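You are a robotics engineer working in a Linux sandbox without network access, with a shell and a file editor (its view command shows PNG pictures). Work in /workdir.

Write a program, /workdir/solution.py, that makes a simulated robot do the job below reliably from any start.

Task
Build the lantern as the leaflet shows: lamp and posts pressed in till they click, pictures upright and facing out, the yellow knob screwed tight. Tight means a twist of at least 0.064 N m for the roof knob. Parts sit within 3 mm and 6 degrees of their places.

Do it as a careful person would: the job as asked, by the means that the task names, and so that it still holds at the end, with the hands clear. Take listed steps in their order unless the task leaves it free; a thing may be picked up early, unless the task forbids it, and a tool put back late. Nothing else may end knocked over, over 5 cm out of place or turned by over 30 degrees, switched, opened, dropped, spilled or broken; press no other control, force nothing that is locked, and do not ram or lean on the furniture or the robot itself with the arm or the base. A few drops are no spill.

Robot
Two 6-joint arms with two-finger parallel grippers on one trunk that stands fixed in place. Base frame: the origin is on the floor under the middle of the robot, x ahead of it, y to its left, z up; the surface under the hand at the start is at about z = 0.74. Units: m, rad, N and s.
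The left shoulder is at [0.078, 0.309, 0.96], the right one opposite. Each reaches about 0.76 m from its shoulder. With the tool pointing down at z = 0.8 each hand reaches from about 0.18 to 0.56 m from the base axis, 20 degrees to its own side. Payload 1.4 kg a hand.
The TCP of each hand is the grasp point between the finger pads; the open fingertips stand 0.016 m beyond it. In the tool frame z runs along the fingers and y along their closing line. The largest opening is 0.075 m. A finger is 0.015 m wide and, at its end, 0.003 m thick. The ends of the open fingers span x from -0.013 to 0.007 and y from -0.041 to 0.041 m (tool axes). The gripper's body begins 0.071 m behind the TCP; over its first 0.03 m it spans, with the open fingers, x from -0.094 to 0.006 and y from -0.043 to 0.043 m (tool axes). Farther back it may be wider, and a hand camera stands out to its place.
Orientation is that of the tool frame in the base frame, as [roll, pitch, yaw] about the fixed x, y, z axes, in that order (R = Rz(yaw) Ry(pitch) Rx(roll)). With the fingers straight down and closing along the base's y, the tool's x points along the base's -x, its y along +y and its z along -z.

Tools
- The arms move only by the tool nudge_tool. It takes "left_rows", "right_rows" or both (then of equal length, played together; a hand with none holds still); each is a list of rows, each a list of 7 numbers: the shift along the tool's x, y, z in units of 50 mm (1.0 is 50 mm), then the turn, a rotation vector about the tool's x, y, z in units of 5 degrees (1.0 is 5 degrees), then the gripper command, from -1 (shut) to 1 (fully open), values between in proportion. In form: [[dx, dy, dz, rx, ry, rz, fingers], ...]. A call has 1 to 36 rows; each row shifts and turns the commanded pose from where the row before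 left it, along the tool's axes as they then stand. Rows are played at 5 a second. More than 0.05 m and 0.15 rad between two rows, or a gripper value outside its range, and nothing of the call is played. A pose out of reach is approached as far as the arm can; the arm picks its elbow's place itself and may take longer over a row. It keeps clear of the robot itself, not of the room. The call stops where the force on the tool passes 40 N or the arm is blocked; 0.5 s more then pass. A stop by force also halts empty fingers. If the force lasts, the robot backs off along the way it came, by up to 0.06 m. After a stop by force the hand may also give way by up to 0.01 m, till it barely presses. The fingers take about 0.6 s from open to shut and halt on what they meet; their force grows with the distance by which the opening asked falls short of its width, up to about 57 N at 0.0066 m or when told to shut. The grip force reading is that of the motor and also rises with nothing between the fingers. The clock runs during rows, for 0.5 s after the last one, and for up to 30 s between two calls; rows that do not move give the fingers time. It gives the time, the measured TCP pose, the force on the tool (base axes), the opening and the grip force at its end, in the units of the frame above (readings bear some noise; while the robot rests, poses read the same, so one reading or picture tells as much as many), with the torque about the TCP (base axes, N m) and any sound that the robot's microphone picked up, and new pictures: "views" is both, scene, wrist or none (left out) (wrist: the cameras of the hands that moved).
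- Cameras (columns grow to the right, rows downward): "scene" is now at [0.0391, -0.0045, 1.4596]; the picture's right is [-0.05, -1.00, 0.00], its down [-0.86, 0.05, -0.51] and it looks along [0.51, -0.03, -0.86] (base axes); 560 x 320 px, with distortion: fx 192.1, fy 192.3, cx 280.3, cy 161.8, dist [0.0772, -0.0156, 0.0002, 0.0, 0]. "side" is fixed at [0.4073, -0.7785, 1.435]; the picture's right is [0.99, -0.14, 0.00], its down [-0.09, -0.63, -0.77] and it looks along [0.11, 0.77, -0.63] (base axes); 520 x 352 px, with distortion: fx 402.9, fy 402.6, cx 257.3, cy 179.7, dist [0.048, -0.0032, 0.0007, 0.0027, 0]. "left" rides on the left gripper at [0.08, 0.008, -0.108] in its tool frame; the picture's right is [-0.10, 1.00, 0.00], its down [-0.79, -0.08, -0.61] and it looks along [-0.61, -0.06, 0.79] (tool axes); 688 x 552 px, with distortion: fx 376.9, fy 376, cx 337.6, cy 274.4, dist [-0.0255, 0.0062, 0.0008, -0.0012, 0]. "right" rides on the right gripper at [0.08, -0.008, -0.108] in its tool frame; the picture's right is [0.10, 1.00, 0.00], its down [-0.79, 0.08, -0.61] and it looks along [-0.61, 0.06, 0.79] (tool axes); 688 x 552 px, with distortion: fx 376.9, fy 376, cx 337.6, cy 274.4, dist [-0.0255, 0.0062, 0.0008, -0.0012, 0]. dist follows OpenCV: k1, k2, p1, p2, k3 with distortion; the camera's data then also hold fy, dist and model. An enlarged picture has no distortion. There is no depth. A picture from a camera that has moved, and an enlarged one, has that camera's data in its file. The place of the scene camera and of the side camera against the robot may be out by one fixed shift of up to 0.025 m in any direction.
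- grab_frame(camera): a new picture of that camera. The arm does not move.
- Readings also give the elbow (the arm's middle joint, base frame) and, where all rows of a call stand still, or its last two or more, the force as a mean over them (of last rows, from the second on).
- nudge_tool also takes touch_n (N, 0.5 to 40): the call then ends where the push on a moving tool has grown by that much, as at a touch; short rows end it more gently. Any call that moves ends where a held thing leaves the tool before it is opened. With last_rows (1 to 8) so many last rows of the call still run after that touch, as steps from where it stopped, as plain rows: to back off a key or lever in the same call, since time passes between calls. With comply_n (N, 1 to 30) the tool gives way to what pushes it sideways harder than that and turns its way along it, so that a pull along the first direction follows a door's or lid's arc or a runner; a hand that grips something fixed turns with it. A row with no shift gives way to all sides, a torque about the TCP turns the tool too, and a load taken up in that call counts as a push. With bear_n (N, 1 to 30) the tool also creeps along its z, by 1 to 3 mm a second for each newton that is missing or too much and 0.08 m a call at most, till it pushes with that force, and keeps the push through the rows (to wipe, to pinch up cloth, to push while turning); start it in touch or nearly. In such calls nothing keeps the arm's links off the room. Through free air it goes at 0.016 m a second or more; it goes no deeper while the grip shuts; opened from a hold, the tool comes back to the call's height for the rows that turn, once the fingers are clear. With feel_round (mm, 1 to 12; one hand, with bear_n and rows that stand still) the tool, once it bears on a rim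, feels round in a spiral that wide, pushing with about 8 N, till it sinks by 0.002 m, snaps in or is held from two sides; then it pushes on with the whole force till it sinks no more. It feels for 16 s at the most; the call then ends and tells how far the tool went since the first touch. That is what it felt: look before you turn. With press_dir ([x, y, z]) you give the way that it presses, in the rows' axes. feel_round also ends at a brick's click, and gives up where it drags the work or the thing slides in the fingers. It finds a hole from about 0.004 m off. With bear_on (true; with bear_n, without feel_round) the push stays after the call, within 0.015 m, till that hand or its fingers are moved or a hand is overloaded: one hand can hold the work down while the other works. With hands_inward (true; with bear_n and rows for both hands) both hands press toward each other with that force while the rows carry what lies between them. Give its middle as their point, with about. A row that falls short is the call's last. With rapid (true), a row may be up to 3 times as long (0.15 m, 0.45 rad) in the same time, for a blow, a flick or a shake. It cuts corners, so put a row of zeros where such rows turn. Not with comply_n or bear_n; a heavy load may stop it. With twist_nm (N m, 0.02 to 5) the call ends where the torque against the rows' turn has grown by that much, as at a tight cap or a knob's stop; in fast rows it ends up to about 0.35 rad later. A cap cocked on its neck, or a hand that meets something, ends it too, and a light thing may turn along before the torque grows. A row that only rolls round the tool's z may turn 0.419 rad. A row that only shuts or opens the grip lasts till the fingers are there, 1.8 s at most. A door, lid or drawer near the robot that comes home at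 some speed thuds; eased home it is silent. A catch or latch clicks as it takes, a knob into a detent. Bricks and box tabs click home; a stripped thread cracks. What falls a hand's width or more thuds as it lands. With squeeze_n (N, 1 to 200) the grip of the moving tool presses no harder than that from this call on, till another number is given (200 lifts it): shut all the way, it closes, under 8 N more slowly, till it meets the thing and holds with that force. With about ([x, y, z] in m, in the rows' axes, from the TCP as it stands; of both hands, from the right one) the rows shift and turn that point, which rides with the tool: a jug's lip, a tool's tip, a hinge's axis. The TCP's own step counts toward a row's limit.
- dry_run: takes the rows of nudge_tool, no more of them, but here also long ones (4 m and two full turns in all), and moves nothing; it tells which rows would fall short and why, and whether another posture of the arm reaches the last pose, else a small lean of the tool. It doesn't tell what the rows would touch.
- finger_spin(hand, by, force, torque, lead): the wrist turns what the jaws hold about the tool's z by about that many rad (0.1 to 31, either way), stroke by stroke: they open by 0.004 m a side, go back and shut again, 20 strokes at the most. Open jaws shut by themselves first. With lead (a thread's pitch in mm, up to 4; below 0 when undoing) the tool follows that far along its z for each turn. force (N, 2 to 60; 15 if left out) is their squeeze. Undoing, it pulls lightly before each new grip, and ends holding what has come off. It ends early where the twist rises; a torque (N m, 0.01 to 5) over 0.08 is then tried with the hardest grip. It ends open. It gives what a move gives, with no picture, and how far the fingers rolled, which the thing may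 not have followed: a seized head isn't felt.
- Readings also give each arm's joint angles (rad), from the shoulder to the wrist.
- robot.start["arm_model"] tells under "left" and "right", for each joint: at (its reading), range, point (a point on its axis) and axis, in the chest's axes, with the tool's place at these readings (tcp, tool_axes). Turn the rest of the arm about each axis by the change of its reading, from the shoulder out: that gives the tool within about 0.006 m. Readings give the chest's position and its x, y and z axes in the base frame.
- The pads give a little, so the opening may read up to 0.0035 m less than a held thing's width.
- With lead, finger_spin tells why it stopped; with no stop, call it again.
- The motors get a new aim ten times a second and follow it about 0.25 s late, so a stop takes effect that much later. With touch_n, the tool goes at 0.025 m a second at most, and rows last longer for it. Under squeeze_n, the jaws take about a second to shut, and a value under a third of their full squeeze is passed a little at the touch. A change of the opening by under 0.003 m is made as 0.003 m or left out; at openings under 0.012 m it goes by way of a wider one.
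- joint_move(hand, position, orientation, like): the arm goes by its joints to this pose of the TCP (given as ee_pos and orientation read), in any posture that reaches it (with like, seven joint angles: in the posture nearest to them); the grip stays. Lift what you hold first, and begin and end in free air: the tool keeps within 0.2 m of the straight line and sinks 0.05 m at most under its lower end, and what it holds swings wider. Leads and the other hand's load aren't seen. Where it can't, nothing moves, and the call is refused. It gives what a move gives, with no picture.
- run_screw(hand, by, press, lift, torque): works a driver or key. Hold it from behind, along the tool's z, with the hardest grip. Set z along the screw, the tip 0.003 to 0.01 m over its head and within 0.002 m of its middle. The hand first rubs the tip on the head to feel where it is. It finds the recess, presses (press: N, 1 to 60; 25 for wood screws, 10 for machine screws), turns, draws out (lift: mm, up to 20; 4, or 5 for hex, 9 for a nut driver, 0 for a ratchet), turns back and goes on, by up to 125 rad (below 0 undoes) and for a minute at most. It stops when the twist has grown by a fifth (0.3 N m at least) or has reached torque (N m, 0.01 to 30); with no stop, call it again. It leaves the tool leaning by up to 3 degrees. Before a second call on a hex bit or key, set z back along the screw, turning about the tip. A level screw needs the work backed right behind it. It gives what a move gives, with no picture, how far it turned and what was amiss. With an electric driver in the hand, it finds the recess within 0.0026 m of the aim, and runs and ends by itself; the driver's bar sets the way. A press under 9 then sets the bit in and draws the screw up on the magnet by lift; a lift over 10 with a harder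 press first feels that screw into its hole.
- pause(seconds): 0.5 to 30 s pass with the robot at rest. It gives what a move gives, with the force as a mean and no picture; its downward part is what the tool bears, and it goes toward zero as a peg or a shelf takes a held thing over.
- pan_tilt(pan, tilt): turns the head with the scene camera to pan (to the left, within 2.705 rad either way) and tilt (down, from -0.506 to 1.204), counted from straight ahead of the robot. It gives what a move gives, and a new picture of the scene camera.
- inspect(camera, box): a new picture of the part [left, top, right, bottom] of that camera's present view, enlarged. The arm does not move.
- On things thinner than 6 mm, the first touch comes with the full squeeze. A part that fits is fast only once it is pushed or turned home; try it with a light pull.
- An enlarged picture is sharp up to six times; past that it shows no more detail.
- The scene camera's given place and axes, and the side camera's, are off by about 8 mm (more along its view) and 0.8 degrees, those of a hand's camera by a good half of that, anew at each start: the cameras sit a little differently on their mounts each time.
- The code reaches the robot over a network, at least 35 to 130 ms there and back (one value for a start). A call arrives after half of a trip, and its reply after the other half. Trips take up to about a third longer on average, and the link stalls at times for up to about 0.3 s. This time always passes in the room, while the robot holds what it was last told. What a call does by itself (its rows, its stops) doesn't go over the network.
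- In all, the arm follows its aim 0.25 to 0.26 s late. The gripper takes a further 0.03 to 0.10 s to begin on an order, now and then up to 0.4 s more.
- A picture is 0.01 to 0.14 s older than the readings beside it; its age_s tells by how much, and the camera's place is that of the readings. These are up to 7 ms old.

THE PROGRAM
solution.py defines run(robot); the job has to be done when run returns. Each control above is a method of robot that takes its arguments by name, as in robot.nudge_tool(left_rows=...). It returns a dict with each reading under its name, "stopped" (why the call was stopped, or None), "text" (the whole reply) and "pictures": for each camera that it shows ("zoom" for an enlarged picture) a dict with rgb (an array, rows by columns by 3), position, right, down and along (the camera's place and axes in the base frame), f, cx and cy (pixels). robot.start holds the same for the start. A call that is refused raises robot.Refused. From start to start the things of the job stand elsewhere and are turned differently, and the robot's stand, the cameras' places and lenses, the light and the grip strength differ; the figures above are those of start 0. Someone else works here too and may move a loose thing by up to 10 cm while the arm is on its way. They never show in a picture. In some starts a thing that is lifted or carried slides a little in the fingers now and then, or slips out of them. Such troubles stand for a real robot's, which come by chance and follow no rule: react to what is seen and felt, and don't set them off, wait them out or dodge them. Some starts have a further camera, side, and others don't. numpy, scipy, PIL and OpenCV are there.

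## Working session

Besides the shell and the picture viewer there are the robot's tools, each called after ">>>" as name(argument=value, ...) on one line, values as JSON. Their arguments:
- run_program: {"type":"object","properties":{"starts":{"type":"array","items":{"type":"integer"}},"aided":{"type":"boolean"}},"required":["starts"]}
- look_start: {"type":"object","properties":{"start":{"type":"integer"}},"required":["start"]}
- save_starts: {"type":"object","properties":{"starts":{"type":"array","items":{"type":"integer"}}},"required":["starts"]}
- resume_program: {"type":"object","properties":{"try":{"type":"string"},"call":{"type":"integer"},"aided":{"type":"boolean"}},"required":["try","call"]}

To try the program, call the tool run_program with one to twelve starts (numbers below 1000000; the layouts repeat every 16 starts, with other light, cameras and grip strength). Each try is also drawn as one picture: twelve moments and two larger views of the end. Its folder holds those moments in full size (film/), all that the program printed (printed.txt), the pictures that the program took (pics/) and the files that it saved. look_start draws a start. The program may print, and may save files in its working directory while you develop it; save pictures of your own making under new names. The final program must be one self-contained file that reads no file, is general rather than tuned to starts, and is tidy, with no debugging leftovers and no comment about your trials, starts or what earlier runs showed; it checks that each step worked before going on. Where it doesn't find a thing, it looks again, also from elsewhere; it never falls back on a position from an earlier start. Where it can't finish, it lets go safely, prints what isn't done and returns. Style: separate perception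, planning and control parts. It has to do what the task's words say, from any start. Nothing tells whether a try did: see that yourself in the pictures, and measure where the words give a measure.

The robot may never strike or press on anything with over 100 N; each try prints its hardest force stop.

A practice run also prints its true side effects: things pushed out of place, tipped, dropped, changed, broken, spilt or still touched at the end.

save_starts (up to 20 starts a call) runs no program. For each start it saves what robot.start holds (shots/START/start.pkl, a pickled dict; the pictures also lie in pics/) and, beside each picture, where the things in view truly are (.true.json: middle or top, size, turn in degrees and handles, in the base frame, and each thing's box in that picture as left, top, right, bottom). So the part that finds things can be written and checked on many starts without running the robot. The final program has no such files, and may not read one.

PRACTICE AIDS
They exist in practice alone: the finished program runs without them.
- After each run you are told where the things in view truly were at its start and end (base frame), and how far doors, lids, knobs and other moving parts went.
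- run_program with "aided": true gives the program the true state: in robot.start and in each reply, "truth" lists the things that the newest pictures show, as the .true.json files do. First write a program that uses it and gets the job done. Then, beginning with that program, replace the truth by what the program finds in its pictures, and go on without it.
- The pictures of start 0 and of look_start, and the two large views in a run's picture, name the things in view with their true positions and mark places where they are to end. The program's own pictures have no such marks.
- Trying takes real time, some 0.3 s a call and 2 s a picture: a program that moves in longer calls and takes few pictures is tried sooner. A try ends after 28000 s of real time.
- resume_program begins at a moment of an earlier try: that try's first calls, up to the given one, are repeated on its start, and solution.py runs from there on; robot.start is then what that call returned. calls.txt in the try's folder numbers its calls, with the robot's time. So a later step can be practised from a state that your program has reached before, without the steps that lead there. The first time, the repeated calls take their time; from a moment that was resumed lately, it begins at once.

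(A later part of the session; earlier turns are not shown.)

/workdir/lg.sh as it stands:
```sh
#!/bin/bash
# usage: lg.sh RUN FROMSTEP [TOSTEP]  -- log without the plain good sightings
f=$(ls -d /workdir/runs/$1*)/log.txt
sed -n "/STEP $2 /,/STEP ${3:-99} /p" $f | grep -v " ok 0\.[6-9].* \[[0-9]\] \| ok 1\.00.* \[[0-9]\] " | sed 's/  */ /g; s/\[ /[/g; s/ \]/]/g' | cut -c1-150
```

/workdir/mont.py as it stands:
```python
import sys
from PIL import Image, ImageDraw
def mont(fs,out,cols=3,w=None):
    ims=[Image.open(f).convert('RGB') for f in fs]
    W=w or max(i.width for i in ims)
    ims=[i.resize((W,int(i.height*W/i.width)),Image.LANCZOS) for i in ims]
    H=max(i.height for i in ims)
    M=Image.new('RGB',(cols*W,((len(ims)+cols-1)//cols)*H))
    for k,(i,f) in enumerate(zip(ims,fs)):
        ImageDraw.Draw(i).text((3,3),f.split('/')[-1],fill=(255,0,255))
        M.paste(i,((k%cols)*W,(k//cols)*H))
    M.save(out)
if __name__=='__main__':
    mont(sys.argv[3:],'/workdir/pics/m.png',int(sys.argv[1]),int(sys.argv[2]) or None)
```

>>> run_program(starts=[114,116,126,134,136,137,139,140,141,143,144,145])

```text
start 114: the program ran to its end; ended at 1480 s after 725 calls; force stops 0; side effects: none; picture: runs/045_start114/film.png
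truly, at the start (base frame, m): lantern base middle [0.345, -0.028, 0.753], turned -36.0 degrees; picture panel middle [0.45, -0.18, 0.789], turned -90.0 degrees; picture panel middle [0.51, -0.18, 0.789], turned -90.0 degrees; picture panel middle [0.45, -0.29, 0.789], turned -90.0 degrees; picture panel middle [0.51, -0.29, 0.789], turned -90.0 degrees; lantern roof middle [0.337, -0.291, 0.772], turned -97.0 degrees; corner post middle [0.48, 0.295, 0.798], turned -90.0 degrees; corner post middle [0.48, 0.245, 0.798], turned -90.0 degrees; corner post middle [0.48, 0.195, 0.798], turned -90.0 degrees; corner post middle [0.48, 0.145, 0.798], turned -90.0 degrees; candle lamp middle [0.487, 0.035, 0.758], turned 89.0 degrees; roof knob middle [0.587, 0.259, 0.752], turned 145.0 degrees; leaflet middle [0.708, -0.124, 0.873], turned -76.0 degrees
truly, at the end (base frame, m): lantern base middle [0.194, 0.468, 0.801], turned -132.0 degrees; picture panel middle [0.45, -0.18, 0.789], turned -90.0 degrees; picture panel middle [0.51, -0.18, 0.789], turned -90.0 degrees; picture panel middle [0.45, -0.29, 0.789], turned -90.0 degrees; picture panel middle [0.51, -0.29, 0.789], turned -90.0 degrees; lantern roof middle [0.337, -0.291, 0.772], turned -97.0 degrees; corner post middle [0.196, 0.533, 0.753], turned -43.0 degrees; corner post middle [0.258, 0.476, 0.753], turned -42.0 degrees; corner post middle [0.202, 0.539, 0.837], turned -42.0 degrees; corner post middle [0.264, 0.482, 0.837], turned -42.0 degrees; candle lamp middle [0.214, 0.49, 0.797], turned 51.0 degrees; roof knob middle [0.587, 0.259, 0.752], turned 145.0 degrees; cap block middle [0.37, -0.78, 0.755], turned -90.0 degrees
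Setback: the base is not where it was
Setback: the base is nowhere to be seen
Setback: the base is nowhere to be seen
Setback: the base is nowhere to be seen
Setback: the base is nowhere to be seen
Setback: the base is nowhere to be seen
Setback: the base is nowhere to be seen
Setback: the base is nowhere to be seen
GAVE UP post 4
END real 1820s cpu 246s

start 116: the program ran to its end; ended at 1456 s after 651 calls; force stops 0; side effects: none; picture: runs/045_start116/film.png
truly, at the start (base frame, m): lantern base middle [0.463, -0.048, 0.753], turned -108.0 degrees; picture panel middle [0.45, -0.23, 0.789], turned -90.0 degrees; picture panel middle [0.51, -0.23, 0.789], turned -90.0 degrees; picture panel middle [0.45, -0.34, 0.789], turned -90.0 degrees; picture panel middle [0.51, -0.34, 0.789], turned -90.0 degrees; lantern roof middle [0.297, -0.314, 0.772], turned -150.0 degrees; corner post middle [0.48, 0.245, 0.798], turned -90.0 degrees; corner post middle [0.48, 0.195, 0.798], turned -90.0 degrees; corner post middle [0.48, 0.145, 0.798], turned -90.0 degrees; corner post middle [0.48, 0.095, 0.798], turned -90.0 degrees; candle lamp middle [0.374, 0.312, 0.758], turned 142.0 degrees; roof knob middle [0.282, -0.07, 0.752], turned -121.0 degrees; leaflet middle [0.698, 0.043, 0.873], turned -79.0 degrees
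truly, at the end (base frame, m): lantern base middle [0.278, -0.065, 0.753], turned -180.0 degrees; picture panel middle [0.236, -0.066, 0.811], turned -90.0 degrees; picture panel middle [0.278, -0.023, 0.811], turned -180.0 degrees; picture panel middle [0.279, -0.108, 0.811], turned 0.0 degrees; picture panel middle [0.32, -0.066, 0.811], turned 90.0 degrees; lantern roof middle [0.278, -0.065, 0.883], turned 0.0 degrees; corner post middle [0.321, -0.107, 0.806], turned -179.0 degrees; corner post middle [0.237, -0.108, 0.806], turned -179.0 degrees; corner post middle [0.32, -0.023, 0.806], turned -179.0 degrees; corner post middle [0.236, -0.024, 0.806], turned -180.0 degrees; candle lamp middle [0.278, -0.065, 0.783], turned 90.0 degrees; roof knob middle [0.278, -0.065, 0.921], turned 116.0 degrees
END real 1809s cpu 90s

start 126: the program ran to its end; ended at 1635 s after 701 calls; force stops 0; side effects: none; picture: runs/045_start126/film.png
truly, at the start (base frame, m): lantern base middle [0.311, 0.011, 0.753], turned -161.0 degrees; picture panel middle [0.45, -0.13, 0.789], turned -90.0 degrees; picture panel middle [0.51, -0.13, 0.789], turned -90.0 degrees; picture panel middle [0.45, -0.24, 0.789], turned -90.0 degrees; picture panel middle [0.51, -0.24, 0.789], turned -90.0 degrees; lantern roof middle [0.309, -0.231, 0.772], turned -114.0 degrees; corner post middle [0.48, 0.345, 0.798], turned -90.0 degrees; corner post middle [0.48, 0.295, 0.798], turned -90.0 degrees; corner post middle [0.48, 0.245, 0.798], turned -90.0 degrees; corner post middle [0.48, 0.195, 0.798], turned -90.0 degrees; candle lamp middle [0.531, 0.287, 0.758], turned 47.0 degrees; roof knob middle [0.242, 0.135, 0.752], turned -54.0 degrees; cap block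 middle [0.37, -0.73, 0.755], turned -90.0 degrees
truly, at the end (base frame, m): lantern base middle [0.281, -0.069, 0.753], turned 180.0 degrees; picture panel middle [0.282, -0.027, 0.811], turned 180.0 degrees; picture panel middle [0.323, -0.07, 0.811], turned 90.0 degrees; picture panel middle [0.239, -0.069, 0.811], turned -91.0 degrees; picture panel middle [0.282, -0.112, 0.811], turned 0.0 degrees; lantern roof middle [0.282, -0.069, 0.883], turned 180.0 degrees; corner post middle [0.323, -0.111, 0.806], turned 180.0 degrees; corner post middle [0.239, -0.111, 0.806], turned -180.0 degrees; corner post middle [0.323, -0.027, 0.806], turned 179.0 degrees; corner post middle [0.239, -0.027, 0.806], turned 180.0 degrees; candle lamp middle [0.281, -0.069, 0.783], turned 90.0 degrees; roof knob middle [0.282, -0.069, 0.922], turned -95.0 degrees; cap block middle [0.37, -0.73, 0.755], turned -90.0 degrees
END real 1987s cpu 126s

start 134: the program ran to its end; ended at 1557 s after 717 calls; force stops 0; side effects: none; picture: runs/045_start134/film.png
truly, at the start (base frame, m): lantern base middle [0.489, -0.047, 0.753], turned -81.0 degrees; picture panel middle [0.5, -0.23, 0.789], turned -90.0 degrees; picture panel middle [0.56, -0.23, 0.789], turned -90.0 degrees; picture panel middle [0.5, -0.34, 0.789], turned -90.0 degrees; picture panel middle [0.56, -0.34, 0.789], turned -90.0 degrees; lantern roof middle [0.361, -0.308, 0.772], turned 60.0 degrees; corner post middle [0.53, 0.245, 0.798], turned -90.0 degrees; corner post middle [0.53, 0.195, 0.798], turned -90.0 degrees; corner post middle [0.53, 0.145, 0.798], turned -90.0 degrees; corner post middle [0.53, 0.095, 0.798], turned -90.0 degrees; candle lamp middle [0.353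, 0.312, 0.758], turned -111.0 degrees; roof knob middle [0.331, -0.109, 0.752], turned -93.0 degrees; cap block middle [0.42, -0.83, 0.755], turned -90.0 degrees
truly, at the end (base frame, m): lantern base middle [0.286, -0.074, 0.753], turned -90.0 degrees; picture panel middle [0.244, -0.074, 0.811], turned -90.0 degrees; picture panel middle [0.286, -0.032, 0.811], turned -180.0 degrees; picture panel middle [0.286, -0.116, 0.811], turned 0.0 degrees; picture panel middle [0.328, -0.074, 0.811], turned 90.0 degrees; lantern roof middle [0.287, -0.074, 0.883], turned 0.0 degrees; corner post middle [0.328, -0.116, 0.806], turned -180.0 degrees; corner post middle [0.244, -0.116, 0.806], turned -180.0 degrees; corner post middle [0.328, -0.032, 0.806], turned -180.0 degrees; corner post middle [0.244, -0.032, 0.806], turned -180.0 degrees; candle lamp middle [0.286, -0.074, 0.783], turned 91.0 degrees; roof knob middle [0.287, -0.074, 0.921], turned -136.0 degrees
Setback: the lamp is not where it was
Setback: the knob does not go down
END real 1978s cpu 87s

start 136: the program ran to its end; ended at 1457 s after 652 calls; force stops 0; side effects: none; picture: runs/045_start136/film.png
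truly, at the start (base frame, m): lantern base middle [0.329, -0.02, 0.753], turned 112.0 degrees; picture panel middle [0.45, -0.18, 0.789], turned -90.0 degrees; picture panel middle [0.51, -0.18, 0.789], turned -90.0 degrees; picture panel middle [0.45, -0.29, 0.789], turned -90.0 degrees; picture panel middle [0.51, -0.29, 0.789], turned -90.0 degrees; lantern roof middle [0.301, -0.24, 0.772], turned -48.0 degrees; corner post middle [0.48, 0.295, 0.798], turned -90.0 degrees; corner post middle [0.48, 0.245, 0.798], turned -90.0 degrees; corner post middle [0.48, 0.195, 0.798], turned -90.0 degrees; corner post middle [0.48, 0.145, 0.798], turned -90.0 degrees; candle lamp middle [0.48, 0.034, 0.758], turned -94.0 degrees; roof knob middle [0.478, -0.061, 0.752], turned 3.0 degrees; cap block middle [0.37, -0.78, 0.755], turned -90.0 degrees; leaflet middle [0.709, 0.004, 0.873], turned -99.0 degrees
truly, at the end (base frame, m): lantern base middle [0.285, -0.064, 0.753], turned -89.0 degrees; picture panel middle [0.242, -0.065, 0.811], turned -89.0 degrees; picture panel middle [0.327, -0.064, 0.811], turned 91.0 degrees; picture panel middle [0.285, -0.106, 0.811], turned 1.0 degrees; picture panel middle [0.284, -0.023, 0.811], turned -179.0 degrees; lantern roof middle [0.285, -0.064, 0.883], turned 90.0 degrees; corner post middle [0.327, -0.106, 0.806], turned -179.0 degrees; corner post middle [0.243, -0.107, 0.806], turned -179.0 degrees; corner post middle [0.326, -0.022, 0.806], turned -179.0 degrees; corner post middle [0.242, -0.023, 0.806], turned -178.0 degrees; candle lamp middle [0.285, -0.064, 0.783], turned 90.0 degrees; roof knob middle [0.285, -0.064, 0.921], turned -90.0 degrees; cap block middle [0.37, -0.78, 0.755], turned -90.0 degrees
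END real 1806s cpu 94s

start 137: the program ran to its end; ended at 1375 s after 649 calls; force stops 0; side effects: none; picture: runs/045_start137/film.png
truly, at the start (base frame, m): lantern base middle [0.308, 0.043, 0.753], turned -23.0 degrees; picture panel middle [0.45, -0.18, 0.789], turned -90.0 degrees; picture panel middle [0.51, -0.18, 0.789], turned -90.0 degrees; picture panel middle [0.45, -0.29, 0.789], turned -90.0 degrees; picture panel middle [0.51, -0.29, 0.789], turned -90.0 degrees; lantern roof middle [0.315, -0.209, 0.772], turned -117.0 degrees; corner post middle [0.48, 0.295, 0.798], turned -90.0 degrees; corner post middle [0.48, 0.245, 0.798], turned -90.0 degrees; corner post middle [0.48, 0.195, 0.798], turned -90.0 degrees; corner post middle [0.48, 0.145, 0.798], turned -90.0 degrees; candle lamp middle [0.583, 0.38, 0.758], turned -85.0 degrees; roof knob middle [0.576, 0.308, 0.752], turned -37.0 degrees; leaflet middle [0.671, 0.03, 0.873], turned -84.0 degrees; cap block middle [0.37, -0.78, 0.755], turned -90.0 degrees
truly, at the end (base frame, m): lantern base middle [0.276, -0.07, 0.753], turned 91.0 degrees; picture panel middle [0.234, -0.07, 0.811], turned -90.0 degrees; picture panel middle [0.275, -0.027, 0.811], turned -179.0 degrees; picture panel middle [0.276, -0.112, 0.811], turned 0.0 degrees; picture panel middle [0.317, -0.069, 0.811], turned 91.0 degrees; lantern roof middle [0.276, -0.069, 0.883], turned -90.0 degrees; corner post middle [0.234, -0.112, 0.806], turned -179.0 degrees; corner post middle [0.317, -0.027, 0.806], turned -180.0 degrees; corner post middle [0.318, -0.111, 0.806], turned 90.0 degrees; corner post middle [0.233, -0.028, 0.806], turned -180.0 degrees; candle lamp middle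 [0.276, -0.07, 0.783], turned -179.0 degrees; roof knob middle [0.381, -0.008, 0.757], turned 81.0 degrees; cap block middle [0.37, -0.78, 0.755], turned -90.0 degrees
Setback: the left arm was stopped: stopped in row 13 (left hand): the held thing left the tool; the commanded pose is now the measured one
Setback: the knob is not where it was
Setback: no way to bring the knob to its place
Setback: no way to bring the knob to its place
Setback: no way to bring the knob to its place
Setback: no way to bring the knob to its place
Setback: no way to bring the knob to its place
Setback: no way to bring the knob to its place
Setback: no way to bring the knob to its place
GAVE UP the knob
END real 1598s cpu 192s

start 139: the program ran to its end; ended at 1805 s after 783 calls; force stops 0; side effects: none; picture: runs/045_start139/film.png
truly, at the start (base frame, m): lantern base middle [0.475, -0.212, 0.753], turned 42.0 degrees; picture panel middle [0.45, -0.38, 0.789], turned -90.0 degrees; picture panel middle [0.51, -0.38, 0.789], turned -90.0 degrees; picture panel middle [0.45, -0.49, 0.789], turned -90.0 degrees; picture panel middle [0.51, -0.49, 0.789], turned -90.0 degrees; lantern roof middle [0.314, -0.46, 0.772], turned -147.0 degrees; corner post middle [0.48, 0.095, 0.798], turned -90.0 degrees; corner post middle [0.48, 0.045, 0.798], turned -90.0 degrees; corner post middle [0.48, -0.005, 0.798], turned -90.0 degrees; corner post middle [0.48, -0.055, 0.798], turned -90.0 degrees; candle lamp middle [0.271, -0.21, 0.758], turned -17.0 degrees; roof knob middle [0.273, -0.064, 0.752], turned -30.0 degrees
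truly, at the end (base frame, m): lantern base middle [0.328, -0.149, 0.753], turned 158.0 degrees; picture panel middle [0.312, -0.188, 0.811], turned -22.0 degrees; picture panel middle [0.289, -0.133, 0.811], turned -112.0 degrees; picture panel middle [0.367, -0.165, 0.811], turned 68.0 degrees; picture panel middle [0.344, -0.11, 0.811], turned 158.0 degrees; lantern roof middle [0.328, -0.149, 0.883], turned -112.0 degrees; corner post middle [0.351, -0.204, 0.806], turned -22.0 degrees; corner post middle [0.273, -0.172, 0.806], turned 158.0 degrees; corner post middle [0.383, -0.126, 0.806], turned -22.0 degrees; corner post middle [0.305, -0.094, 0.806], turned -23.0 degrees; candle lamp middle [0.328, -0.149, 0.783], turned -23.0 degrees; roof knob middle [0.328, -0.149, 0.921], turned 40.0 degrees
Setback: the post does not go in
END real 2189s cpu 108s

start 140: the program ran to its end; ended at 1513 s after 675 calls; force stops 0; side effects: none; picture: runs/045_start140/film.png
truly, at the start (base frame, m): lantern base middle [0.47, -0.229, 0.753], turned -103.0 degrees; picture panel middle [0.45, -0.38, 0.789], turned -90.0 degrees; picture panel middle [0.51, -0.38, 0.789], turned -90.0 degrees; picture panel middle [0.45, -0.49, 0.789], turned -90.0 degrees; picture panel middle [0.51, -0.49, 0.789], turned -90.0 degrees; lantern roof middle [0.304, -0.249, 0.772], turned 9.0 degrees; corner post middle [0.48, 0.095, 0.798], turned -90.0 degrees; corner post middle [0.48, 0.045, 0.798], turned -90.0 degrees; corner post middle [0.48, -0.005, 0.798], turned -90.0 degrees; corner post middle [0.48, -0.055, 0.798], turned -90.0 degrees; candle lamp middle [0.51, 0.199, 0.758], turned 23.0 degrees; roof knob middle [0.334, 0.065, 0.752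], turned -14.0 degrees; leaflet middle [0.706, -0.274, 0.873], turned -81.0 degrees
truly, at the end (base frame, m): lantern base middle [0.329, -0.148, 0.753], turned 67.0 degrees; picture panel middle [0.313, -0.187, 0.811], turned -23.0 degrees; picture panel middle [0.29, -0.132, 0.811], turned -113.0 degrees; picture panel middle [0.368, -0.164, 0.811], turned 67.0 degrees; picture panel middle [0.345, -0.109, 0.811], turned 157.0 degrees; lantern roof middle [0.329, -0.148, 0.883], turned -23.0 degrees; corner post middle [0.384, -0.125, 0.806], turned -113.0 degrees; corner post middle [0.274, -0.17, 0.806], turned 158.0 degrees; corner post middle [0.351, -0.203, 0.806], turned -22.0 degrees; corner post middle [0.306, -0.093, 0.806], turned -22.0 degrees; candle lamp middle [0.329, -0.148, 0.783], turned -23.0 degrees; roof knob middle [0.329, -0.148, 0.921], turned 35.0 degrees
END real 1874s cpu 103s

start 141: the program ran to its end; ended at 1560 s after 660 calls; force stops 0; side effects: none; picture: runs/045_start141/film.png
truly, at the start (base frame, m): lantern base middle [0.383, -0.08, 0.753], turned 161.0 degrees; picture panel middle [0.45, -0.28, 0.789], turned -90.0 degrees; picture panel middle [0.51, -0.28, 0.789], turned -90.0 degrees; picture panel middle [0.45, -0.39, 0.789], turned -90.0 degrees; picture panel middle [0.51, -0.39, 0.789], turned -90.0 degrees; lantern roof middle [0.286, -0.352, 0.772], turned 168.0 degrees; corner post middle [0.48, 0.195, 0.798], turned -90.0 degrees; corner post middle [0.48, 0.145, 0.798], turned -90.0 degrees; corner post middle [0.48, 0.095, 0.798], turned -90.0 degrees; corner post middle [0.48, 0.045, 0.798], turned -90.0 degrees; candle lamp middle [0.253, -0.192, 0.758], turned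 -81.0 degrees; roof knob middle [0.305, 0.107, 0.752], turned -14.0 degrees; leaflet middle [0.674, -0.184, 0.873], turned -82.0 degrees
truly, at the end (base frame, m): lantern base middle [0.3, -0.083, 0.753], turned -180.0 degrees; picture panel middle [0.258, -0.083, 0.811], turned -90.0 degrees; picture panel middle [0.299, -0.041, 0.811], turned -180.0 degrees; picture panel middle [0.3, -0.125, 0.811], turned 0.0 degrees; picture panel middle [0.342, -0.083, 0.811], turned 90.0 degrees; lantern roof middle [0.3, -0.083, 0.883], turned -90.0 degrees; corner post middle [0.342, -0.125, 0.806], turned -89.0 degrees; corner post middle [0.258, -0.125, 0.806], turned -179.0 degrees; corner post middle [0.342, -0.041, 0.806], turned -180.0 degrees; corner post middle [0.258, -0.041, 0.806], turned -180.0 degrees; candle lamp middle [0.3, -0.083, 0.783], turned -1.0 degrees; roof knob middle [0.3, -0.083, 0.921], turned -121.0 degrees
Setback: the lamp is not where it was
END real 1879s cpu 101s

start 143: the program ran to its end; ended at 1437 s after 640 calls; force stops 0; side effects: none; picture: runs/045_start143/film.png
truly, at the start (base frame, m): lantern base middle [0.485, -0.007, 0.753], turned 141.0 degrees; picture panel middle [0.45, -0.18, 0.789], turned -90.0 degrees; picture panel middle [0.51, -0.18, 0.789], turned -90.0 degrees; picture panel middle [0.45, -0.29, 0.789], turned -90.0 degrees; picture panel middle [0.51, -0.29, 0.789], turned -90.0 degrees; lantern roof middle [0.298, -0.231, 0.772], turned -79.0 degrees; corner post middle [0.48, 0.295, 0.798], turned -90.0 degrees; corner post middle [0.48, 0.245, 0.798], turned -90.0 degrees; corner post middle [0.48, 0.195, 0.798], turned -90.0 degrees; corner post middle [0.48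, 0.145, 0.798], turned -90.0 degrees; candle lamp middle [0.35, 0.339, 0.758], turned -46.0 degrees; roof knob middle [0.576, 0.23, 0.752], turned -52.0 degrees; leaflet middle [0.693, -0.041, 0.873], turned -90.0 degrees
truly, at the end (base frame, m): lantern base middle [0.291, -0.076, 0.753], turned 90.0 degrees; picture panel middle [0.291, -0.035, 0.811], turned -180.0 degrees; picture panel middle [0.333, -0.077, 0.811], turned 90.0 degrees; picture panel middle [0.249, -0.077, 0.811], turned -90.0 degrees; picture panel middle [0.291, -0.119, 0.811], turned 0.0 degrees; lantern roof middle [0.291, -0.076, 0.883], turned 180.0 degrees; corner post middle [0.333, -0.118, 0.806], turned 180.0 degrees; corner post middle [0.249, -0.119, 0.806], turned 180.0 degrees; corner post middle [0.333, -0.034, 0.806], turned -180.0 degrees; corner post middle [0.249, -0.035, 0.806], turned 179.0 degrees; candle lamp middle [0.291, -0.076, 0.783], turned 90.0 degrees; roof knob middle [0.291, -0.076, 0.921], turned 37.0 degrees; cap block middle [0.37, -0.78, 0.755], turned -90.0 degrees
END real 1743s cpu 94s

start 144: the program ran to its end; ended at 1370 s after 591 calls; force stops 0; side effects: none; picture: runs/045_start144/film.png
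truly, at the start (base frame, m): lantern base middle [0.39, -0.094, 0.753], turned 53.0 degrees; picture panel middle [0.5, -0.28, 0.789], turned -90.0 degrees; picture panel middle [0.56, -0.28, 0.789], turned -90.0 degrees; picture panel middle [0.5, -0.39, 0.789], turned -90.0 degrees; picture panel middle [0.56, -0.39, 0.789], turned -90.0 degrees; lantern roof middle [0.356, -0.31, 0.772], turned -94.0 degrees; corner post middle [0.53, 0.195, 0.798], turned -90.0 degrees; corner post middle [0.53, 0.145, 0.798], turned -90.0 degrees; corner post middle [0.53, 0.095, 0.798], turned -90.0 degrees; corner post middle [0.53, 0.045, 0.798], turned -90.0 degrees; candle lamp middle [0.374, 0.146, 0.758], turned -130.0 degrees; roof knob middle [0.608, 0.269, 0.752], turned 148.0 degrees; leaflet middle [0.73, -0.107, 0.873], turned -74.0 degrees
truly, at the end (base frame, m): lantern base middle [0.306, -0.091, 0.753], turned -91.0 degrees; picture panel middle [0.263, -0.091, 0.811], turned -91.0 degrees; picture panel middle [0.306, -0.049, 0.811], turned 179.0 degrees; picture panel middle [0.305, -0.134, 0.811], turned -1.0 degrees; picture panel middle [0.347, -0.092, 0.811], turned 89.0 degrees; lantern roof middle [0.306, -0.091, 0.883], turned -91.0 degrees; corner post middle [0.347, -0.134, 0.806], turned 179.0 degrees; corner post middle [0.263, -0.133, 0.806], turned 179.0 degrees; corner post middle [0.348, -0.05, 0.806], turned 179.0 degrees; corner post middle [0.264, -0.049, 0.806], turned 179.0 degrees; candle lamp middle [0.306, -0.091, 0.783], turned 0.0 degrees; roof knob middle [0.306, -0.091, 0.921], turned 171.0 degrees
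END real 1706s cpu 77s

start 145: the program ran to its end; ended at 1604 s after 682 calls; force stops 0; side effects: none; picture: runs/045_start145/film.png
truly, at the start (base frame, m): lantern base middle [0.391, 0.0, 0.753], turned 72.0 degrees; picture panel middle [0.45, -0.18, 0.789], turned -90.0 degrees; picture panel middle [0.51, -0.18, 0.789], turned -90.0 degrees; picture panel middle [0.45, -0.29, 0.789], turned -90.0 degrees; picture panel middle [0.51, -0.29, 0.789], turned -90.0 degrees; lantern roof middle [0.321, -0.195, 0.772], turned 72.0 degrees; corner post middle [0.48, 0.295, 0.798], turned -90.0 degrees; corner post middle [0.48, 0.245, 0.798], turned -90.0 degrees; corner post middle [0.48, 0.195, 0.798], turned -90.0 degrees; corner post middle [0.48, 0.145, 0.798], turned -90.0 degrees; candle lamp middle [0.417, 0.344, 0.758], turned -90.0 degrees; roof knob middle [0.547, 0.167, 0.752], turned 44.0 degrees; cap block middle [0.37, -0.78, 0.755], turned -90.0 degrees
truly, at the end (base frame, m): lantern base middle [0.292, -0.064, 0.753], turned 0.0 degrees; picture panel middle [0.293, -0.022, 0.811], turned -180.0 degrees; picture panel middle [0.335, -0.063, 0.811], turned 90.0 degrees; picture panel middle [0.25, -0.063, 0.811], turned -90.0 degrees; picture panel middle [0.292, -0.106, 0.811], turned 0.0 degrees; lantern roof middle [0.292, -0.064, 0.883], turned 90.0 degrees; corner post middle [0.334, -0.106, 0.806], turned 180.0 degrees; corner post middle [0.25, -0.106, 0.806], turned -180.0 degrees; corner post middle [0.334, -0.022, 0.806], turned -180.0 degrees; corner post middle [0.25, -0.022, 0.806], turned -180.0 degrees; candle lamp middle [0.292, -0.064, 0.783], turned 90.0 degrees; roof knob middle [0.292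, -0.064, 0.921], turned -64.0 degrees; cap block middle [0.37, -0.78, 0.755], turned -90.0 degrees
END real 1890s cpu 98s
```

```bash
cd /workdir && ./lg.sh 045_start114 8 | cut -c1-170 | head -75; echo -------; ./lg.sh 045_start126 14 | cut -c1-170 | tail -50
```

```text
[238] STEP 8 post 4 real 565s
[239] PLAN post from [491.1 289.3 798.] left w16 c=0.4 tilt -20 yaw -0 -> [322. -111. 766.1] 0.1s
[243] settle [1.1] [-0.7 -1. 1.6] [-0.1 -0.3 0.1]
[245] settle [0.4] [-0.5 -0.1 -0.7] [0.1 0.1 0.2]
[248] closed 15.4 
[250] v107 left post ok 0.82/187 [2, 2, 2] [1.6 -0.9 -0.2] [-0.1 -1.3 -3.1]
[250] hold w 15.2 [0.1 -0.6 -0.1 0.1 -1.1 0.3] [True]
[252] v108 left post ok 0.75/176 [1, 1, 1] [0. -0.1 -0.2] [-0.1 -0.1 -2.8]
[252] watch [-0. 2.8 24.9 -0.1 -0.2 0.4] aside 2.8
[258] settle [2.7 3.2 3.2 2.4 2.5 2.5] [-1.6 -2. 6.1] [-1.6 2. 1.]
[259] v110 left post ok 0.75/175 [0, 0, 0] [-0. -0.1 -0.2] [-0.2 -0.1 -2.6]
[259] watch [2.3 -1.5 21.7 -2. -1.8 0.9] aside 2.8
[265] settle [3.1 3. 2.3 2.7 2.6 2.5] [-0.8 -2.4 6.] [-1.3 1.2 1.1]
[266] v112 left post ok 0.71/174 [0, 0, 0] [-0.2 0.1 -0.2] [-0.1 0.1 -2.2]
[266] watch [2.8 -1.5 21.6 -1.5 -1.4 1.] aside 3.2
[272] settle [3.4 3.5 3. 3.3 3.1 3.3] [-1. -3.1 5.6] [-1.5 1.3 1.3]
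[273] v114 left post ok 0.64/166 [1, 0, 1] [-0.2 0.3 -0.2] [-0.1 0.2 -1.9]
[273] watch [3.3 -1.2 21.3 -1.5 -1.6 1.2] aside 3.7
[279] settle [3.8 3.9 3.7 3.7 3.6 3.4] [-0.5 -3.3 5.3] [-1.9 1.4 1.5]
[280] v116 left post ok 0.64/165 [1, 0, 1] [-0.1 0.5 -0.1] [-0. 0.1 -1.8]
[280] watch [3.5 -0.8 21.2 -1.6 -1.9 1.4] aside 4.0
[286] settle [4.1 3.4 3.3 3.1 2.7 2.6] [-1.6 -2.1 3.4] [-1.5 1.9 1.3]
[287] v118 left post ok 0.67/170 [1, 0, 1] [-0.1 0.5 -0.1] [0. 0.1 -1.6]
[287] v119 left base ok 1.00/59 [34] [-1.2 2.4 -2.7] [0.7 -0.1 0.1]
[287] watch [4.1 -0.5 20.6 -1.9 -1.9 1.3] aside 4.6
[289] push 3 [-0.1 0.6 0.]
[290] push 5 [0. 0.4 -0.6]
[291] v120 left post ok 0.58/156 [0, 0, 0] [-0. 0.6 0.] [0.1 0. -1.5]
[291] watch [3.3 -0.1 21.5 -2. -2.7 1.6] aside 4.0
[294] v122 left post ok 0.58/154 [0, 0, 0] [0. 0.3 0.] [-0.1 -0. -1.4]
[294] watch [3.3 0.2 21.5 -2.4 -2.7 1.8] aside 4.0
[300] settle [2.6 2.6 2.5 2.4 2.1 2.] [-1.5 -1.3 0.3] [-1.6 2.4 2.]
[301] v124 left post ok 0.61/164 [0, 0, 0] [-0.1 0.4 -0.1] [-0. 0.1 -1.3]
[301] v125 left base NOT SEEN 0.29/29 [] [-1.5 0.5 -0.2] [0.1 1. -0.1]
[302] v127 scene post ok 0.85/87 [4, 4, 4] [-0.4 -1.7 0.] [-1. 0.4 0.6]
[302] watch [2.1 -1.3 15.1 -2.6 -2.1 2.] aside 2.7
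[308] settle [3.1 3. 2.9 3.1 2.7 2.9] [-1.2 -2.7 -0.] [-1.6 2.1 1.7]
[309] v128 left post ok 0.57/159 [1, 0, 1] [-0.1 0.7 -0.2] [0.1 0.1 -1.3]
[309] v129 left base NOT SEEN 0.29/28 [] [-1.4 0.2 -0.1] [0.1 1. -0.2]
[310] v131 scene post ok 1.00/77 [2, 1, 2] [0.5 -1. 0.4] [-0.5 -0.1 0.4]
[310] watch [2.9 -0.4 15.2 -2.1 -1.7 1.6] aside 3.4
[316] settle [3.1 3.4 2.9 3. 2.9 3.1] [-0. -3.1 1.1] [-2. 2.2 1.9]
[317] v132 left post ok 0.62/165 [1, 0, 1] [0. 0.8 -0.2] [0.2 0. -1.1]
[317] v133 left base ok 1.00/58 [55, 7] [-0.8 3.3 -4.1] [0.8 -0.2 0.1]
[317] watch [5.4 1.2 20.7 -2.4 -2.5 1.7] aside 6.1
[323] settle [5.3 5.1 4.9 4.8 4.7 4.7] [0.3 -4.6 1.9] [-1.8 1.4 0.7]
[324] v134 left post NOT SEEN 0.55/154 [] [-0. 0.7 -0.1] [0.3 0. -1.]
[324] v135 left base ok 0.96/56 [29] [-0.8 2.1 -3.] [0.4 -0.1 0.1]
[325] v136 left post ok 0.82/205 [3, 2, 3] [0.1 3.2 -6.8] [2.8 -0.2 -1.6]
[325] hold w 15.4 [1.4 -0.1 6.5 -0.1 2.7 0.3] [True, True]
[325] watch [3.5 1.2 12.7 -1.3 0.5 0.3] aside 3.4
[331] settle [3.5 3.1 3.3 3.9 3.7 3.6] [1.6 -3.2 -0.3] [-1.1 0.5 -0.1]
[332] v137 left post ok 0.73/200 [10, 1, 10] [0. -0.4 -1.] [-0.4 -0. -1.1]
[332] watch [2.8 1.6 13.6 -0.5 -1.3 -0.3] aside 3.1
[334] push 3 [-0.5 0.6 -0.2]
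[335] push 5 [0.1 0.2 -0.3]
[336] v139 left post ok 0.78/200 [2, 1, 2] [0. 0.4 0.1] [0.8 -0.1 -1.]
[336] watch [2.6 1.4 13.4 -0.2 -1.2 -0.4] aside 2.9
[339] v141 left post ok 0.77/206 [3, 3, 3] [0. -0.5 -0.5] [-0.8 0. -1.]
[339] v142 left base ok 0.98/58 [30] [1.6 -2.3 4.] [-0.5 -0.1 0.]
[339] watch [2.1 1.8 14.7 -0.5 -1.1 -0.6] aside 2.4
[345] settle [0.6 1.2 1.3 1.2 1.4 1.3] [0.9 -1. -1.5] [-0. -0.4 -1.3]
[346] v143 left post ok 0.78/205 [4, 1, 4] [-0.1 -0.4 -0.5] [-0.5 0.1 -0.9]
[346] watch [2.9 1.5 13.6 0.5 -0.6 -1.3] aside 3.2
[352] settle [3.7 3.3 3.1 2.7 2. 2.3] [2.1 -1. -0.8] [0.4 -1. -0.8]
[353] v145 left post ok 0.85/243 [87, 10, 10] [-0.1 -1.2 -1.9] [-1.6 0.1 -0.9]
[353] hold w 15.4 [1.2 -0. 2.6 0.1 -1. 0.] [True, True]
[353] watch [2.5 1.4 11. 0.9 -0.6 -0.8] aside 2.7
[354] >> nudge_tool ['heard: snap']
[359] settle [1.5 4.6 10.4 13.7 15.5 20.1] [-5.6 19.3 -12.5] [3.4 1.1 0.1]
[360] v147 left post ok 0.82/192 [16, 14, 16] [1.3 -1.7 -0.4] [-0.3 -0.9 -1.9]
[360] v148 left base NOT SEEN 0.02/16 [] [0.4 0. -0.] [-0. -0.1 0.9]
[361] v149 scene base NOT SEEN 0.33/62 [] [-3.3 2.2 -0.8] [0.2 -0.5 1.6]
[361] v150 scene post ok 1.00/61 [8, 8, 8] [0.4 -2.7 0.6] [-1.1 0.3 1.7]
[362] v151 scene base NOT SEEN 0.47/105 [] [-3.4 10.6 -1.9] [5.5 -2. 2.2]
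-------
[581] settle [0.8 1.1] [0.8 0.7 0.4] [-0.1 -0. 0.1]
[582] closed 24.8 [0.1 0.1 61.5]
[589] settle [0.4 0.4] [-0.2 -0.3 -1.3] [-0.1 0.1 0.3]
[590] closed 24.4 [0. 0.1 60.9]
[597] settle [0.6 0.7] [0.4 0.6 -0.4] [0.2 0.1 0.2]
[598] closed 24.4 [0. 0.1 60.2]
[605] settle [0.3 0.4] [-0.1 0.4 0.6] [0. 0.1 0.3]
[606] closed 24.8 [0. 0.1 59.6]
[612] settle [0.4] [-1.1 0.8 1.] [0.1 -0. 0.6]
[613] closed 24.8 [0. 0.1 59.]
[620] settle [1.1 0.8] [0.1 -0.8 -1.6] [0. -0. 0.5]
[621] closed 25.1 [0.1 0. 58.3]
[628] settle [0.2 1.1] [-1. 0.4 -0.8] [-0.1 0.2 0.8]
[629] closed 25.1 [0. 0.1 57.7]
[636] settle [1.2 0.5] [0.4 0.2 2.6] [0.2 -0.1 0.2]
[637] closed 25.1 [-0. 0.1 57.]
[643] settle [1.6] [0.1 0.4 0.7] [0.1 0.1 0.4]
[644] closed 25.1 [0.1 0.1 56.2]
[651] settle [0.7 1.] [0.1 -1. -0.5] [0.1 -0. 0.3]
[652] closed 24.8 [0. 0.1 55.6]
[653] >> nudge_tool ['stopped in row 33 (right hand): the torque grew by the amount asked; the commanded pose is now the measured one']
[654] SETBACK the right arm was stopped: stopped in row 33 (right hand): the torque grew by th
[660] settle [1.1 1.1] [0.2 1. 0.8] [0.1 -0.2 0.3]
[661] closed 25.1 [0.1 0. 55.]
[662] closed 24.8 [0.1 0. 55.]
[663] wring 0.05 moved 12 mrad
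[664] wring 0.02 moved 11 mrad
[665] wring 0.03 moved 14 mrad
[666] wring 0.01 moved 14 mrad
[667] wring -0.07 moved 17 mrad
[668] wring -0.06 moved 19 mrad
[669] wring -0.19 moved 26 mrad
[670] wring -0.11 moved 20 mrad
[671] wring -0.20 moved 22 mrad
[672] wring 0.00 moved 16 mrad
[673] wring -0.11 moved 20 mrad
[674] wring -0.11 moved 19 mrad
[680] settle [0.5 0.1] [-0.1 -0.1 0.5] [-0. -0. -0.4]
[681] closed 24.4 [0. 0. 55.]
[682] >> nudge_tool ['stopped in row 8 (right hand): the torque grew by the amount asked; the commanded pose is now the measured one']
[683] SETBACK the right arm was stopped: stopped in row 8 (right hand): the torque grew by the
[689] settle [0.2 0.3] [-0.1 -0.3 -1.9] [-0.2 -0. -0.2]
[690] closed 24.4 [0. 0. 54.9]
[691] closed 23.8 [0. 0. 54.9]
[692] wring -0.05 moved 9 mrad
[693] wring 0.07 moved 5 mrad
[694] wring 0.14 moved 4 mrad
[695] wring 0.23 moved 0 mrad
[696] wring 0.21 moved -0 mrad
[700] ALL DONE
```

```bash
cd /workdir && ./lg.sh 045_start137 13 | cut -c1-170 | tail -60; echo; grep -n -B12 -A6 "held thing" runs/045_start137/log.txt | cut -c1-170 | head -60; echo -----;  ./lg.sh 045_start134 14 | cut -c1-170 | tail -90 | grep -v settle
```

```text
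[526] v269 scene roof ok 1.00/96 [1, 0, 1] [-0. -0.4 0.7] [-0.3 0.2 -0.1]
[526] watch [0.7 0.2 10.9 0.6 0.3 -1.7] aside 2.4
[532] settle [1.2 0.9 1.2 1.6 0.7 0.7] [0.5 -0.5 0.4] [0.1 0.3 -1.1]
[533] v270 right roof ok 0.86/196 [0, 0, 0] [-0. 0. 0.1] [0.1 0. 0.]
[533] v271 right base NOT SEEN 0.00/0 [] [0. 0. 0.] [0. 0. 0.]
[534] v273 scene roof ok 1.00/96 [1, 1, 1] [-0.2 0.2 0.4] [-0.4 0. -0.1]
[534] watch [0.4 -0.3 11.6 0.2 0.3 -1.] aside 1.4
[535] settle [0.7] [0.6 0.4 -0.4] [0. 0.1 -0.1]
[536] v274 right roof ok 0.88/195 [0, 0, 0] [0. -0. 0.1] [0. -0. -0.]
[536] v275 right base NOT SEEN 0.00/0 [] [0. 0. 0.] [0. 0. 0.]
[537] v277 scene roof ok 1.00/97 [1, 1, 1] [-0.2 0. 0.4] [-0.4 0. -0.2]
[537] watch [0.6 0.4 10.8 0.1 0.1 -0.1] aside 0.7
[539] push 3 [-1.6 0.4 -4.8]
[540] v278 right roof ok 0.95/213 [0, 0, 0] [0.1 0.1 -0.1] [0. -0.1 -0.]
[540] v279 right base NOT SEEN 0.00/0 [] [0. 0. 0.] [0. 0. 0.]
[541] v281 scene roof ok 1.00/83 [1, 1, 1] [0.7 -0.1 1.2] [0.1 -0.1 -0.3]
[541] watch [-0.4 -0.2 1.1 0. 0.2 -0.3] aside 0.6
[542] push 3 [-0.5 0.7 -0.4]
[543] push 5 [0.1 -0.2 -0.4]
[547] v282 right base NOT SEEN 0.00/0 [] [0. 0. 0.] [0. 0. 0.]
[547] left True False [-0. -0. 0.2 0.2 0.1 -0.2]
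[547] STEP 14 the knob real 1283s
[549] PLAN knob from [575. 311.8 752.4] left w25 c=2.2 tilt -35 yaw -36 -> [330. 358. 752.3] STAGE 7.4s
[555] settle [2.5 1.7] [0.8 -1.5 0.7] [0.2 0. 0.4]
[557] settle [0.6] [0.2 -0.6 0.3] [0.1 -0.1 -0.]
[560] closed 24.6 
[562] v288 left knob ok 0.60/26 [0, 0, 0] [-0. -0.2 0.] [0.2 -0.3 0.1]
[562] hold w 24.6 [-0. -0.2 0. -0.4 -0.1 0.2] [True]
[564] v289 left knob ok 0.68/29 [0, 0, 0] [-0.1 -0. 0.] [0. -0.1 -0.]
[564] hold w 24.6 [0. 0. -0. -0. -0. 0.] [True]
[565] settle [2.1] [-1.9 -1. -1.9] [-0.2 0.4 0.]
[572] PLAN knob from [330.4 374.9 752.4] left w25 c=0.8 tilt 29 yaw 90 -> [340. 70. 740.] 0.5s
[576] settle [0.8] [0.1 -1.3 -0.2] [0.9 0.3 -0.7]
[579] settle [2.1 0.4] [0.2 0.3 -0.5] [0.1 0.1 0.]
[582] closed 24.6 
[584] v295 left knob ok 0.91/127 [2, 0, 2] [0.1 -0.1 1.2] [-0.1 0.4 0.7]
[584] hold w 24.6 [0.2 -0.1 -0.4 -0.9 0.1 -1.3] [True]
[587] v296 left knob ok 0.86/114 [1, 1, 1] [-0.1 0.7 0.1] [0.1 0.1 0.]
[587] hold w 24.6 [0.1 -0. -0.2 0.5 0. 0.2] [True]
[588] settle [0.3] [-1.5 -1.7 -0.] [0.3 0.3 -0.1]
[596] PLAN knob from [337.8 67.3 757.5] right w25 c=1.6 tilt -0 yaw 147 -> [274.6 -65.4 904.5] 0.3s
[602] v301 right knob NOT SEEN 0.00/0 [] [0. 0. 0.] [0. 0. 0.]
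[603] v302 right knob NOT SEEN 0.00/0 [] [0. 0. 0.] [0. 0. 0.]
[605] v303 find right knob 1.00/142 [379.2 -1.7 757.8] yaw 8 tilt 0
[605] SETBACK the knob is not where it was
[611] v306 scene knob NOT SEEN 0.00/0 [] [0. 0. 0.] [0. 0. 0.]
[611] SETBACK no way to bring the knob to its place
[617] v309 scene knob NOT SEEN 0.88/10 [] [-0.1 -0.6 -0.] [0. 0. 0.7]
[617] SETBACK no way to bring the knob to its place
[623] v312 scene knob NOT SEEN 0.95/23 [] [-0. -0.6 0.] [-0.1 -0. -0.2]
[623] SETBACK no way to bring the knob to its place
[629] v315 scene knob NOT SEEN 0.95/24 [] [0. -0.6 0.] [-0.1 -0. -0.]
[629] SETBACK no way to bring the knob to its place
[635] v318 scene knob NOT SEEN 0.95/24 [] [0. -0.5 0.] [-0.1 -0. -1.]
[635] SETBACK no way to bring the knob to its place
[641] v321 scene knob NOT SEEN 0.95/24 [] [0. -0.6 0.] [-0.1 -0. 0.3]
[641] SETBACK no way to bring the knob to its place
[647] v324 scene knob NOT SEEN 0.89/23 [] [-0. -0.6 -0.] [-0.1 -0. 0.]
[647] SETBACK no way to bring the knob to its place
[647] GAVE UP the knob

148-[200]     v088 left post ok 0.99/259 [0] [0.2 0.2 0.3] [ 0.1  0.1 -0.3]
149-[200]   left True True [-0.1  0.2  0.2 -0.1  0.1 -0. ]
150-[200] STEP 6 post 2 real 470s
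151-[201]     v089 scene base ok 1.00/104 [2] [0.4 0.9 0.1] [-0.2  0.2  0.1]
152-[201]   PLAN post from [479.1 199.7 797.9] left w16 c=0.3 tilt -20 yaw 1 -> [318.4 -25.4 766.1]  0.2s
153-[204]     v090 left post ok 1.00/260 [0] [ 0.2 -0.2 -0. ] [0.1 0.2 0. ]
154-[205]     settle [1.5] [-0.  -1.2 -0.2] [0.1 0.1 0.1]
155-[207]     settle [1.] [0.9 0.3 0.7] [ 0.  -0.1  0.1]
156-[208]     v091 left post ok 0.98/247 [0] [-0.5  0.1 -0.3] [ 0.   0.2 -0.1]
157-[210]   closed 15.3 
158-[212]     v092 left post ok 0.96/226 [0, 0, 0] [ 0.1 -0.3  0.2] [-0.1  0.   0. ]
159-[212]   hold w 15.3 [-0.1 -0.1 -0.2  0.1 -0.  -0. ] [True]
160:[213]     >> nudge_tool ['stopped in row 13 (left hand): the held thing left the tool; the commanded pose is now the measured one']
161:[214]   SETBACK the left arm was stopped: stopped in row 13 (left hand): the held thing left the
162-[221]     v093 find scene post 1.00/389 [407.4 205.1 746.1] yaw 90 tilt 90
163-[222]     v094 scene base ok 1.00/267 [1] [0.1 0.1 0.1] [-0.2  0.  -0. ]
164-[223]     v095 scene base ok 0.99/265 [0] [0.  0.1 0. ] [-0.2  0.  -0. ]
165-[224]     v096 scene roof ok 0.84/257 [5] [-1.3  2.3  1.3] [-0.2 -0.1  0. ]
166-[225]     v097 scene knob ok 0.94/151 [1] [-0. -0.  0.] [ 0.9 -0.7  0.1]
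167-[226]     v098 scene post ok 1.00/390 [0] [-0. -0.  0.] [-0.1 -0.1 -0.1]
-----
[512] stroke 35
[517] closed 24.9 [0. 0.1 61.9]
[524] closed 24.7 [0. 0. 61.5]
[532] closed 24.7 [0. 0.1 60.9]
[539] closed 24.9 [0.1 0.1 60.3]
[547] closed 24.9 [0.1 0.1 59.6]
[555] closed 24.7 [0.1 0. 58.9]
[563] closed 24.5 [0.1 0.1 58.3]
[571] closed 24.7 [0.1 0. 57.7]
[579] closed 24.7 [0. 0.1 57.1]
[588] closed 24.9 [0.1 0.1 56.4]
[596] closed 24.7 [0.1 0. 55.8]
[603] closed 24.5 [0. 0.1 55.2]
[610] closed 24.5 [0.1 0.1 54.6]
[611] >> nudge_tool ['stopped in row 3 (right hand): the torque grew by the amount asked; the commanded pose is now the measured one']
[612] SETBACK the right arm was stopped: stopped in row 3 (right hand): the torque grew by the
[619] closed 24.7 [0. 0. 54.5]
[620] closed 24.1 [0. 0. 54.5]
[621] wring 0.01 moved 9 mrad
[622] wring 0.04 moved 7 mrad
[623] wring 0.05 moved 11 mrad
[624] wring 0.06 moved 10 mrad
[625] wring 0.08 moved 9 mrad
[626] wring -0.06 moved 10 mrad
[627] wring -0.03 moved 9 mrad
[628] wring 0.00 moved 7 mrad
[629] wring -0.01 moved 9 mrad
[630] wring 0.05 moved 8 mrad
[631] wring 0.11 moved 4 mrad
[632] wring 0.05 moved 5 mrad
[638] closed 24.9 [0. 0. 54.5]
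[639] >> nudge_tool ['stopped in row 3 (right hand): the torque grew by the amount asked; the commanded pose is now the measured one']
[640] SETBACK the right arm was stopped: stopped in row 3 (right hand): the torque grew by the
[647] closed 24.7 [0. 0. 54.5]
[648] closed 24.1 [0. 0. 54.5]
[649] wring 0.03 moved 8 mrad
[650] wring 0.04 moved 11 mrad
[651] wring 0.00 moved 10 mrad
[652] wring -0.08 moved 9 mrad
[653] wring -0.04 moved 9 mrad
[654] wring 0.13 moved 7 mrad
[655] wring 0.07 moved 7 mrad
[656] wring -0.15 moved 7 mrad
[657] wring 0.12 moved 4 mrad
[658] wring 0.05 moved 4 mrad
[659] wring 0.11 moved 3 mrad
[660] wring 0.15 moved -0 mrad
[661] wring 0.07 moved 4 mrad
[667] closed 24.7 [0. 0. 54.5]
[668] >> nudge_tool ['stopped in row 3 (right hand): the torque grew by the amount asked; the commanded pose is now the measured one']
[669] SETBACK the right arm was stopped: stopped in row 3 (right hand): the torque grew by the
[673] SETBACK the knob does not go down
[676] PLAN knob from [291.5 -74.8 922.8] right w25 c=1.2 tilt 0 yaw 90 -> [291.5 -74.9 905.1] 0.2s
[683] stroke 35
[687] closed 24.5 [0. 0. 54.5]
[695] closed 24.7 [0. 0. 54.5]
[696] >> nudge_tool ['stopped in row 3 (right hand): the torque grew by the amount asked; the commanded pose is now the measured one']
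[697] SETBACK the right arm was stopped: stopped in row 3 (right hand): the torque grew by the
[703] closed 24.5 [0. 0. 54.5]
[704] closed 24.1 [0. 0. 54.5]
[705] wring 0.04 moved 8 mrad
[706] wring -0.02 moved 7 mrad
[707] wring -0.08 moved 11 mrad
[708] wring 0.09 moved 5 mrad
[709] wring -0.06 moved 11 mrad
[710] wring 0.14 moved 5 mrad
[711] wring 0.19 moved 3 mrad
[712] wring 0.15 moved 0 mrad
[716] ALL DONE
```

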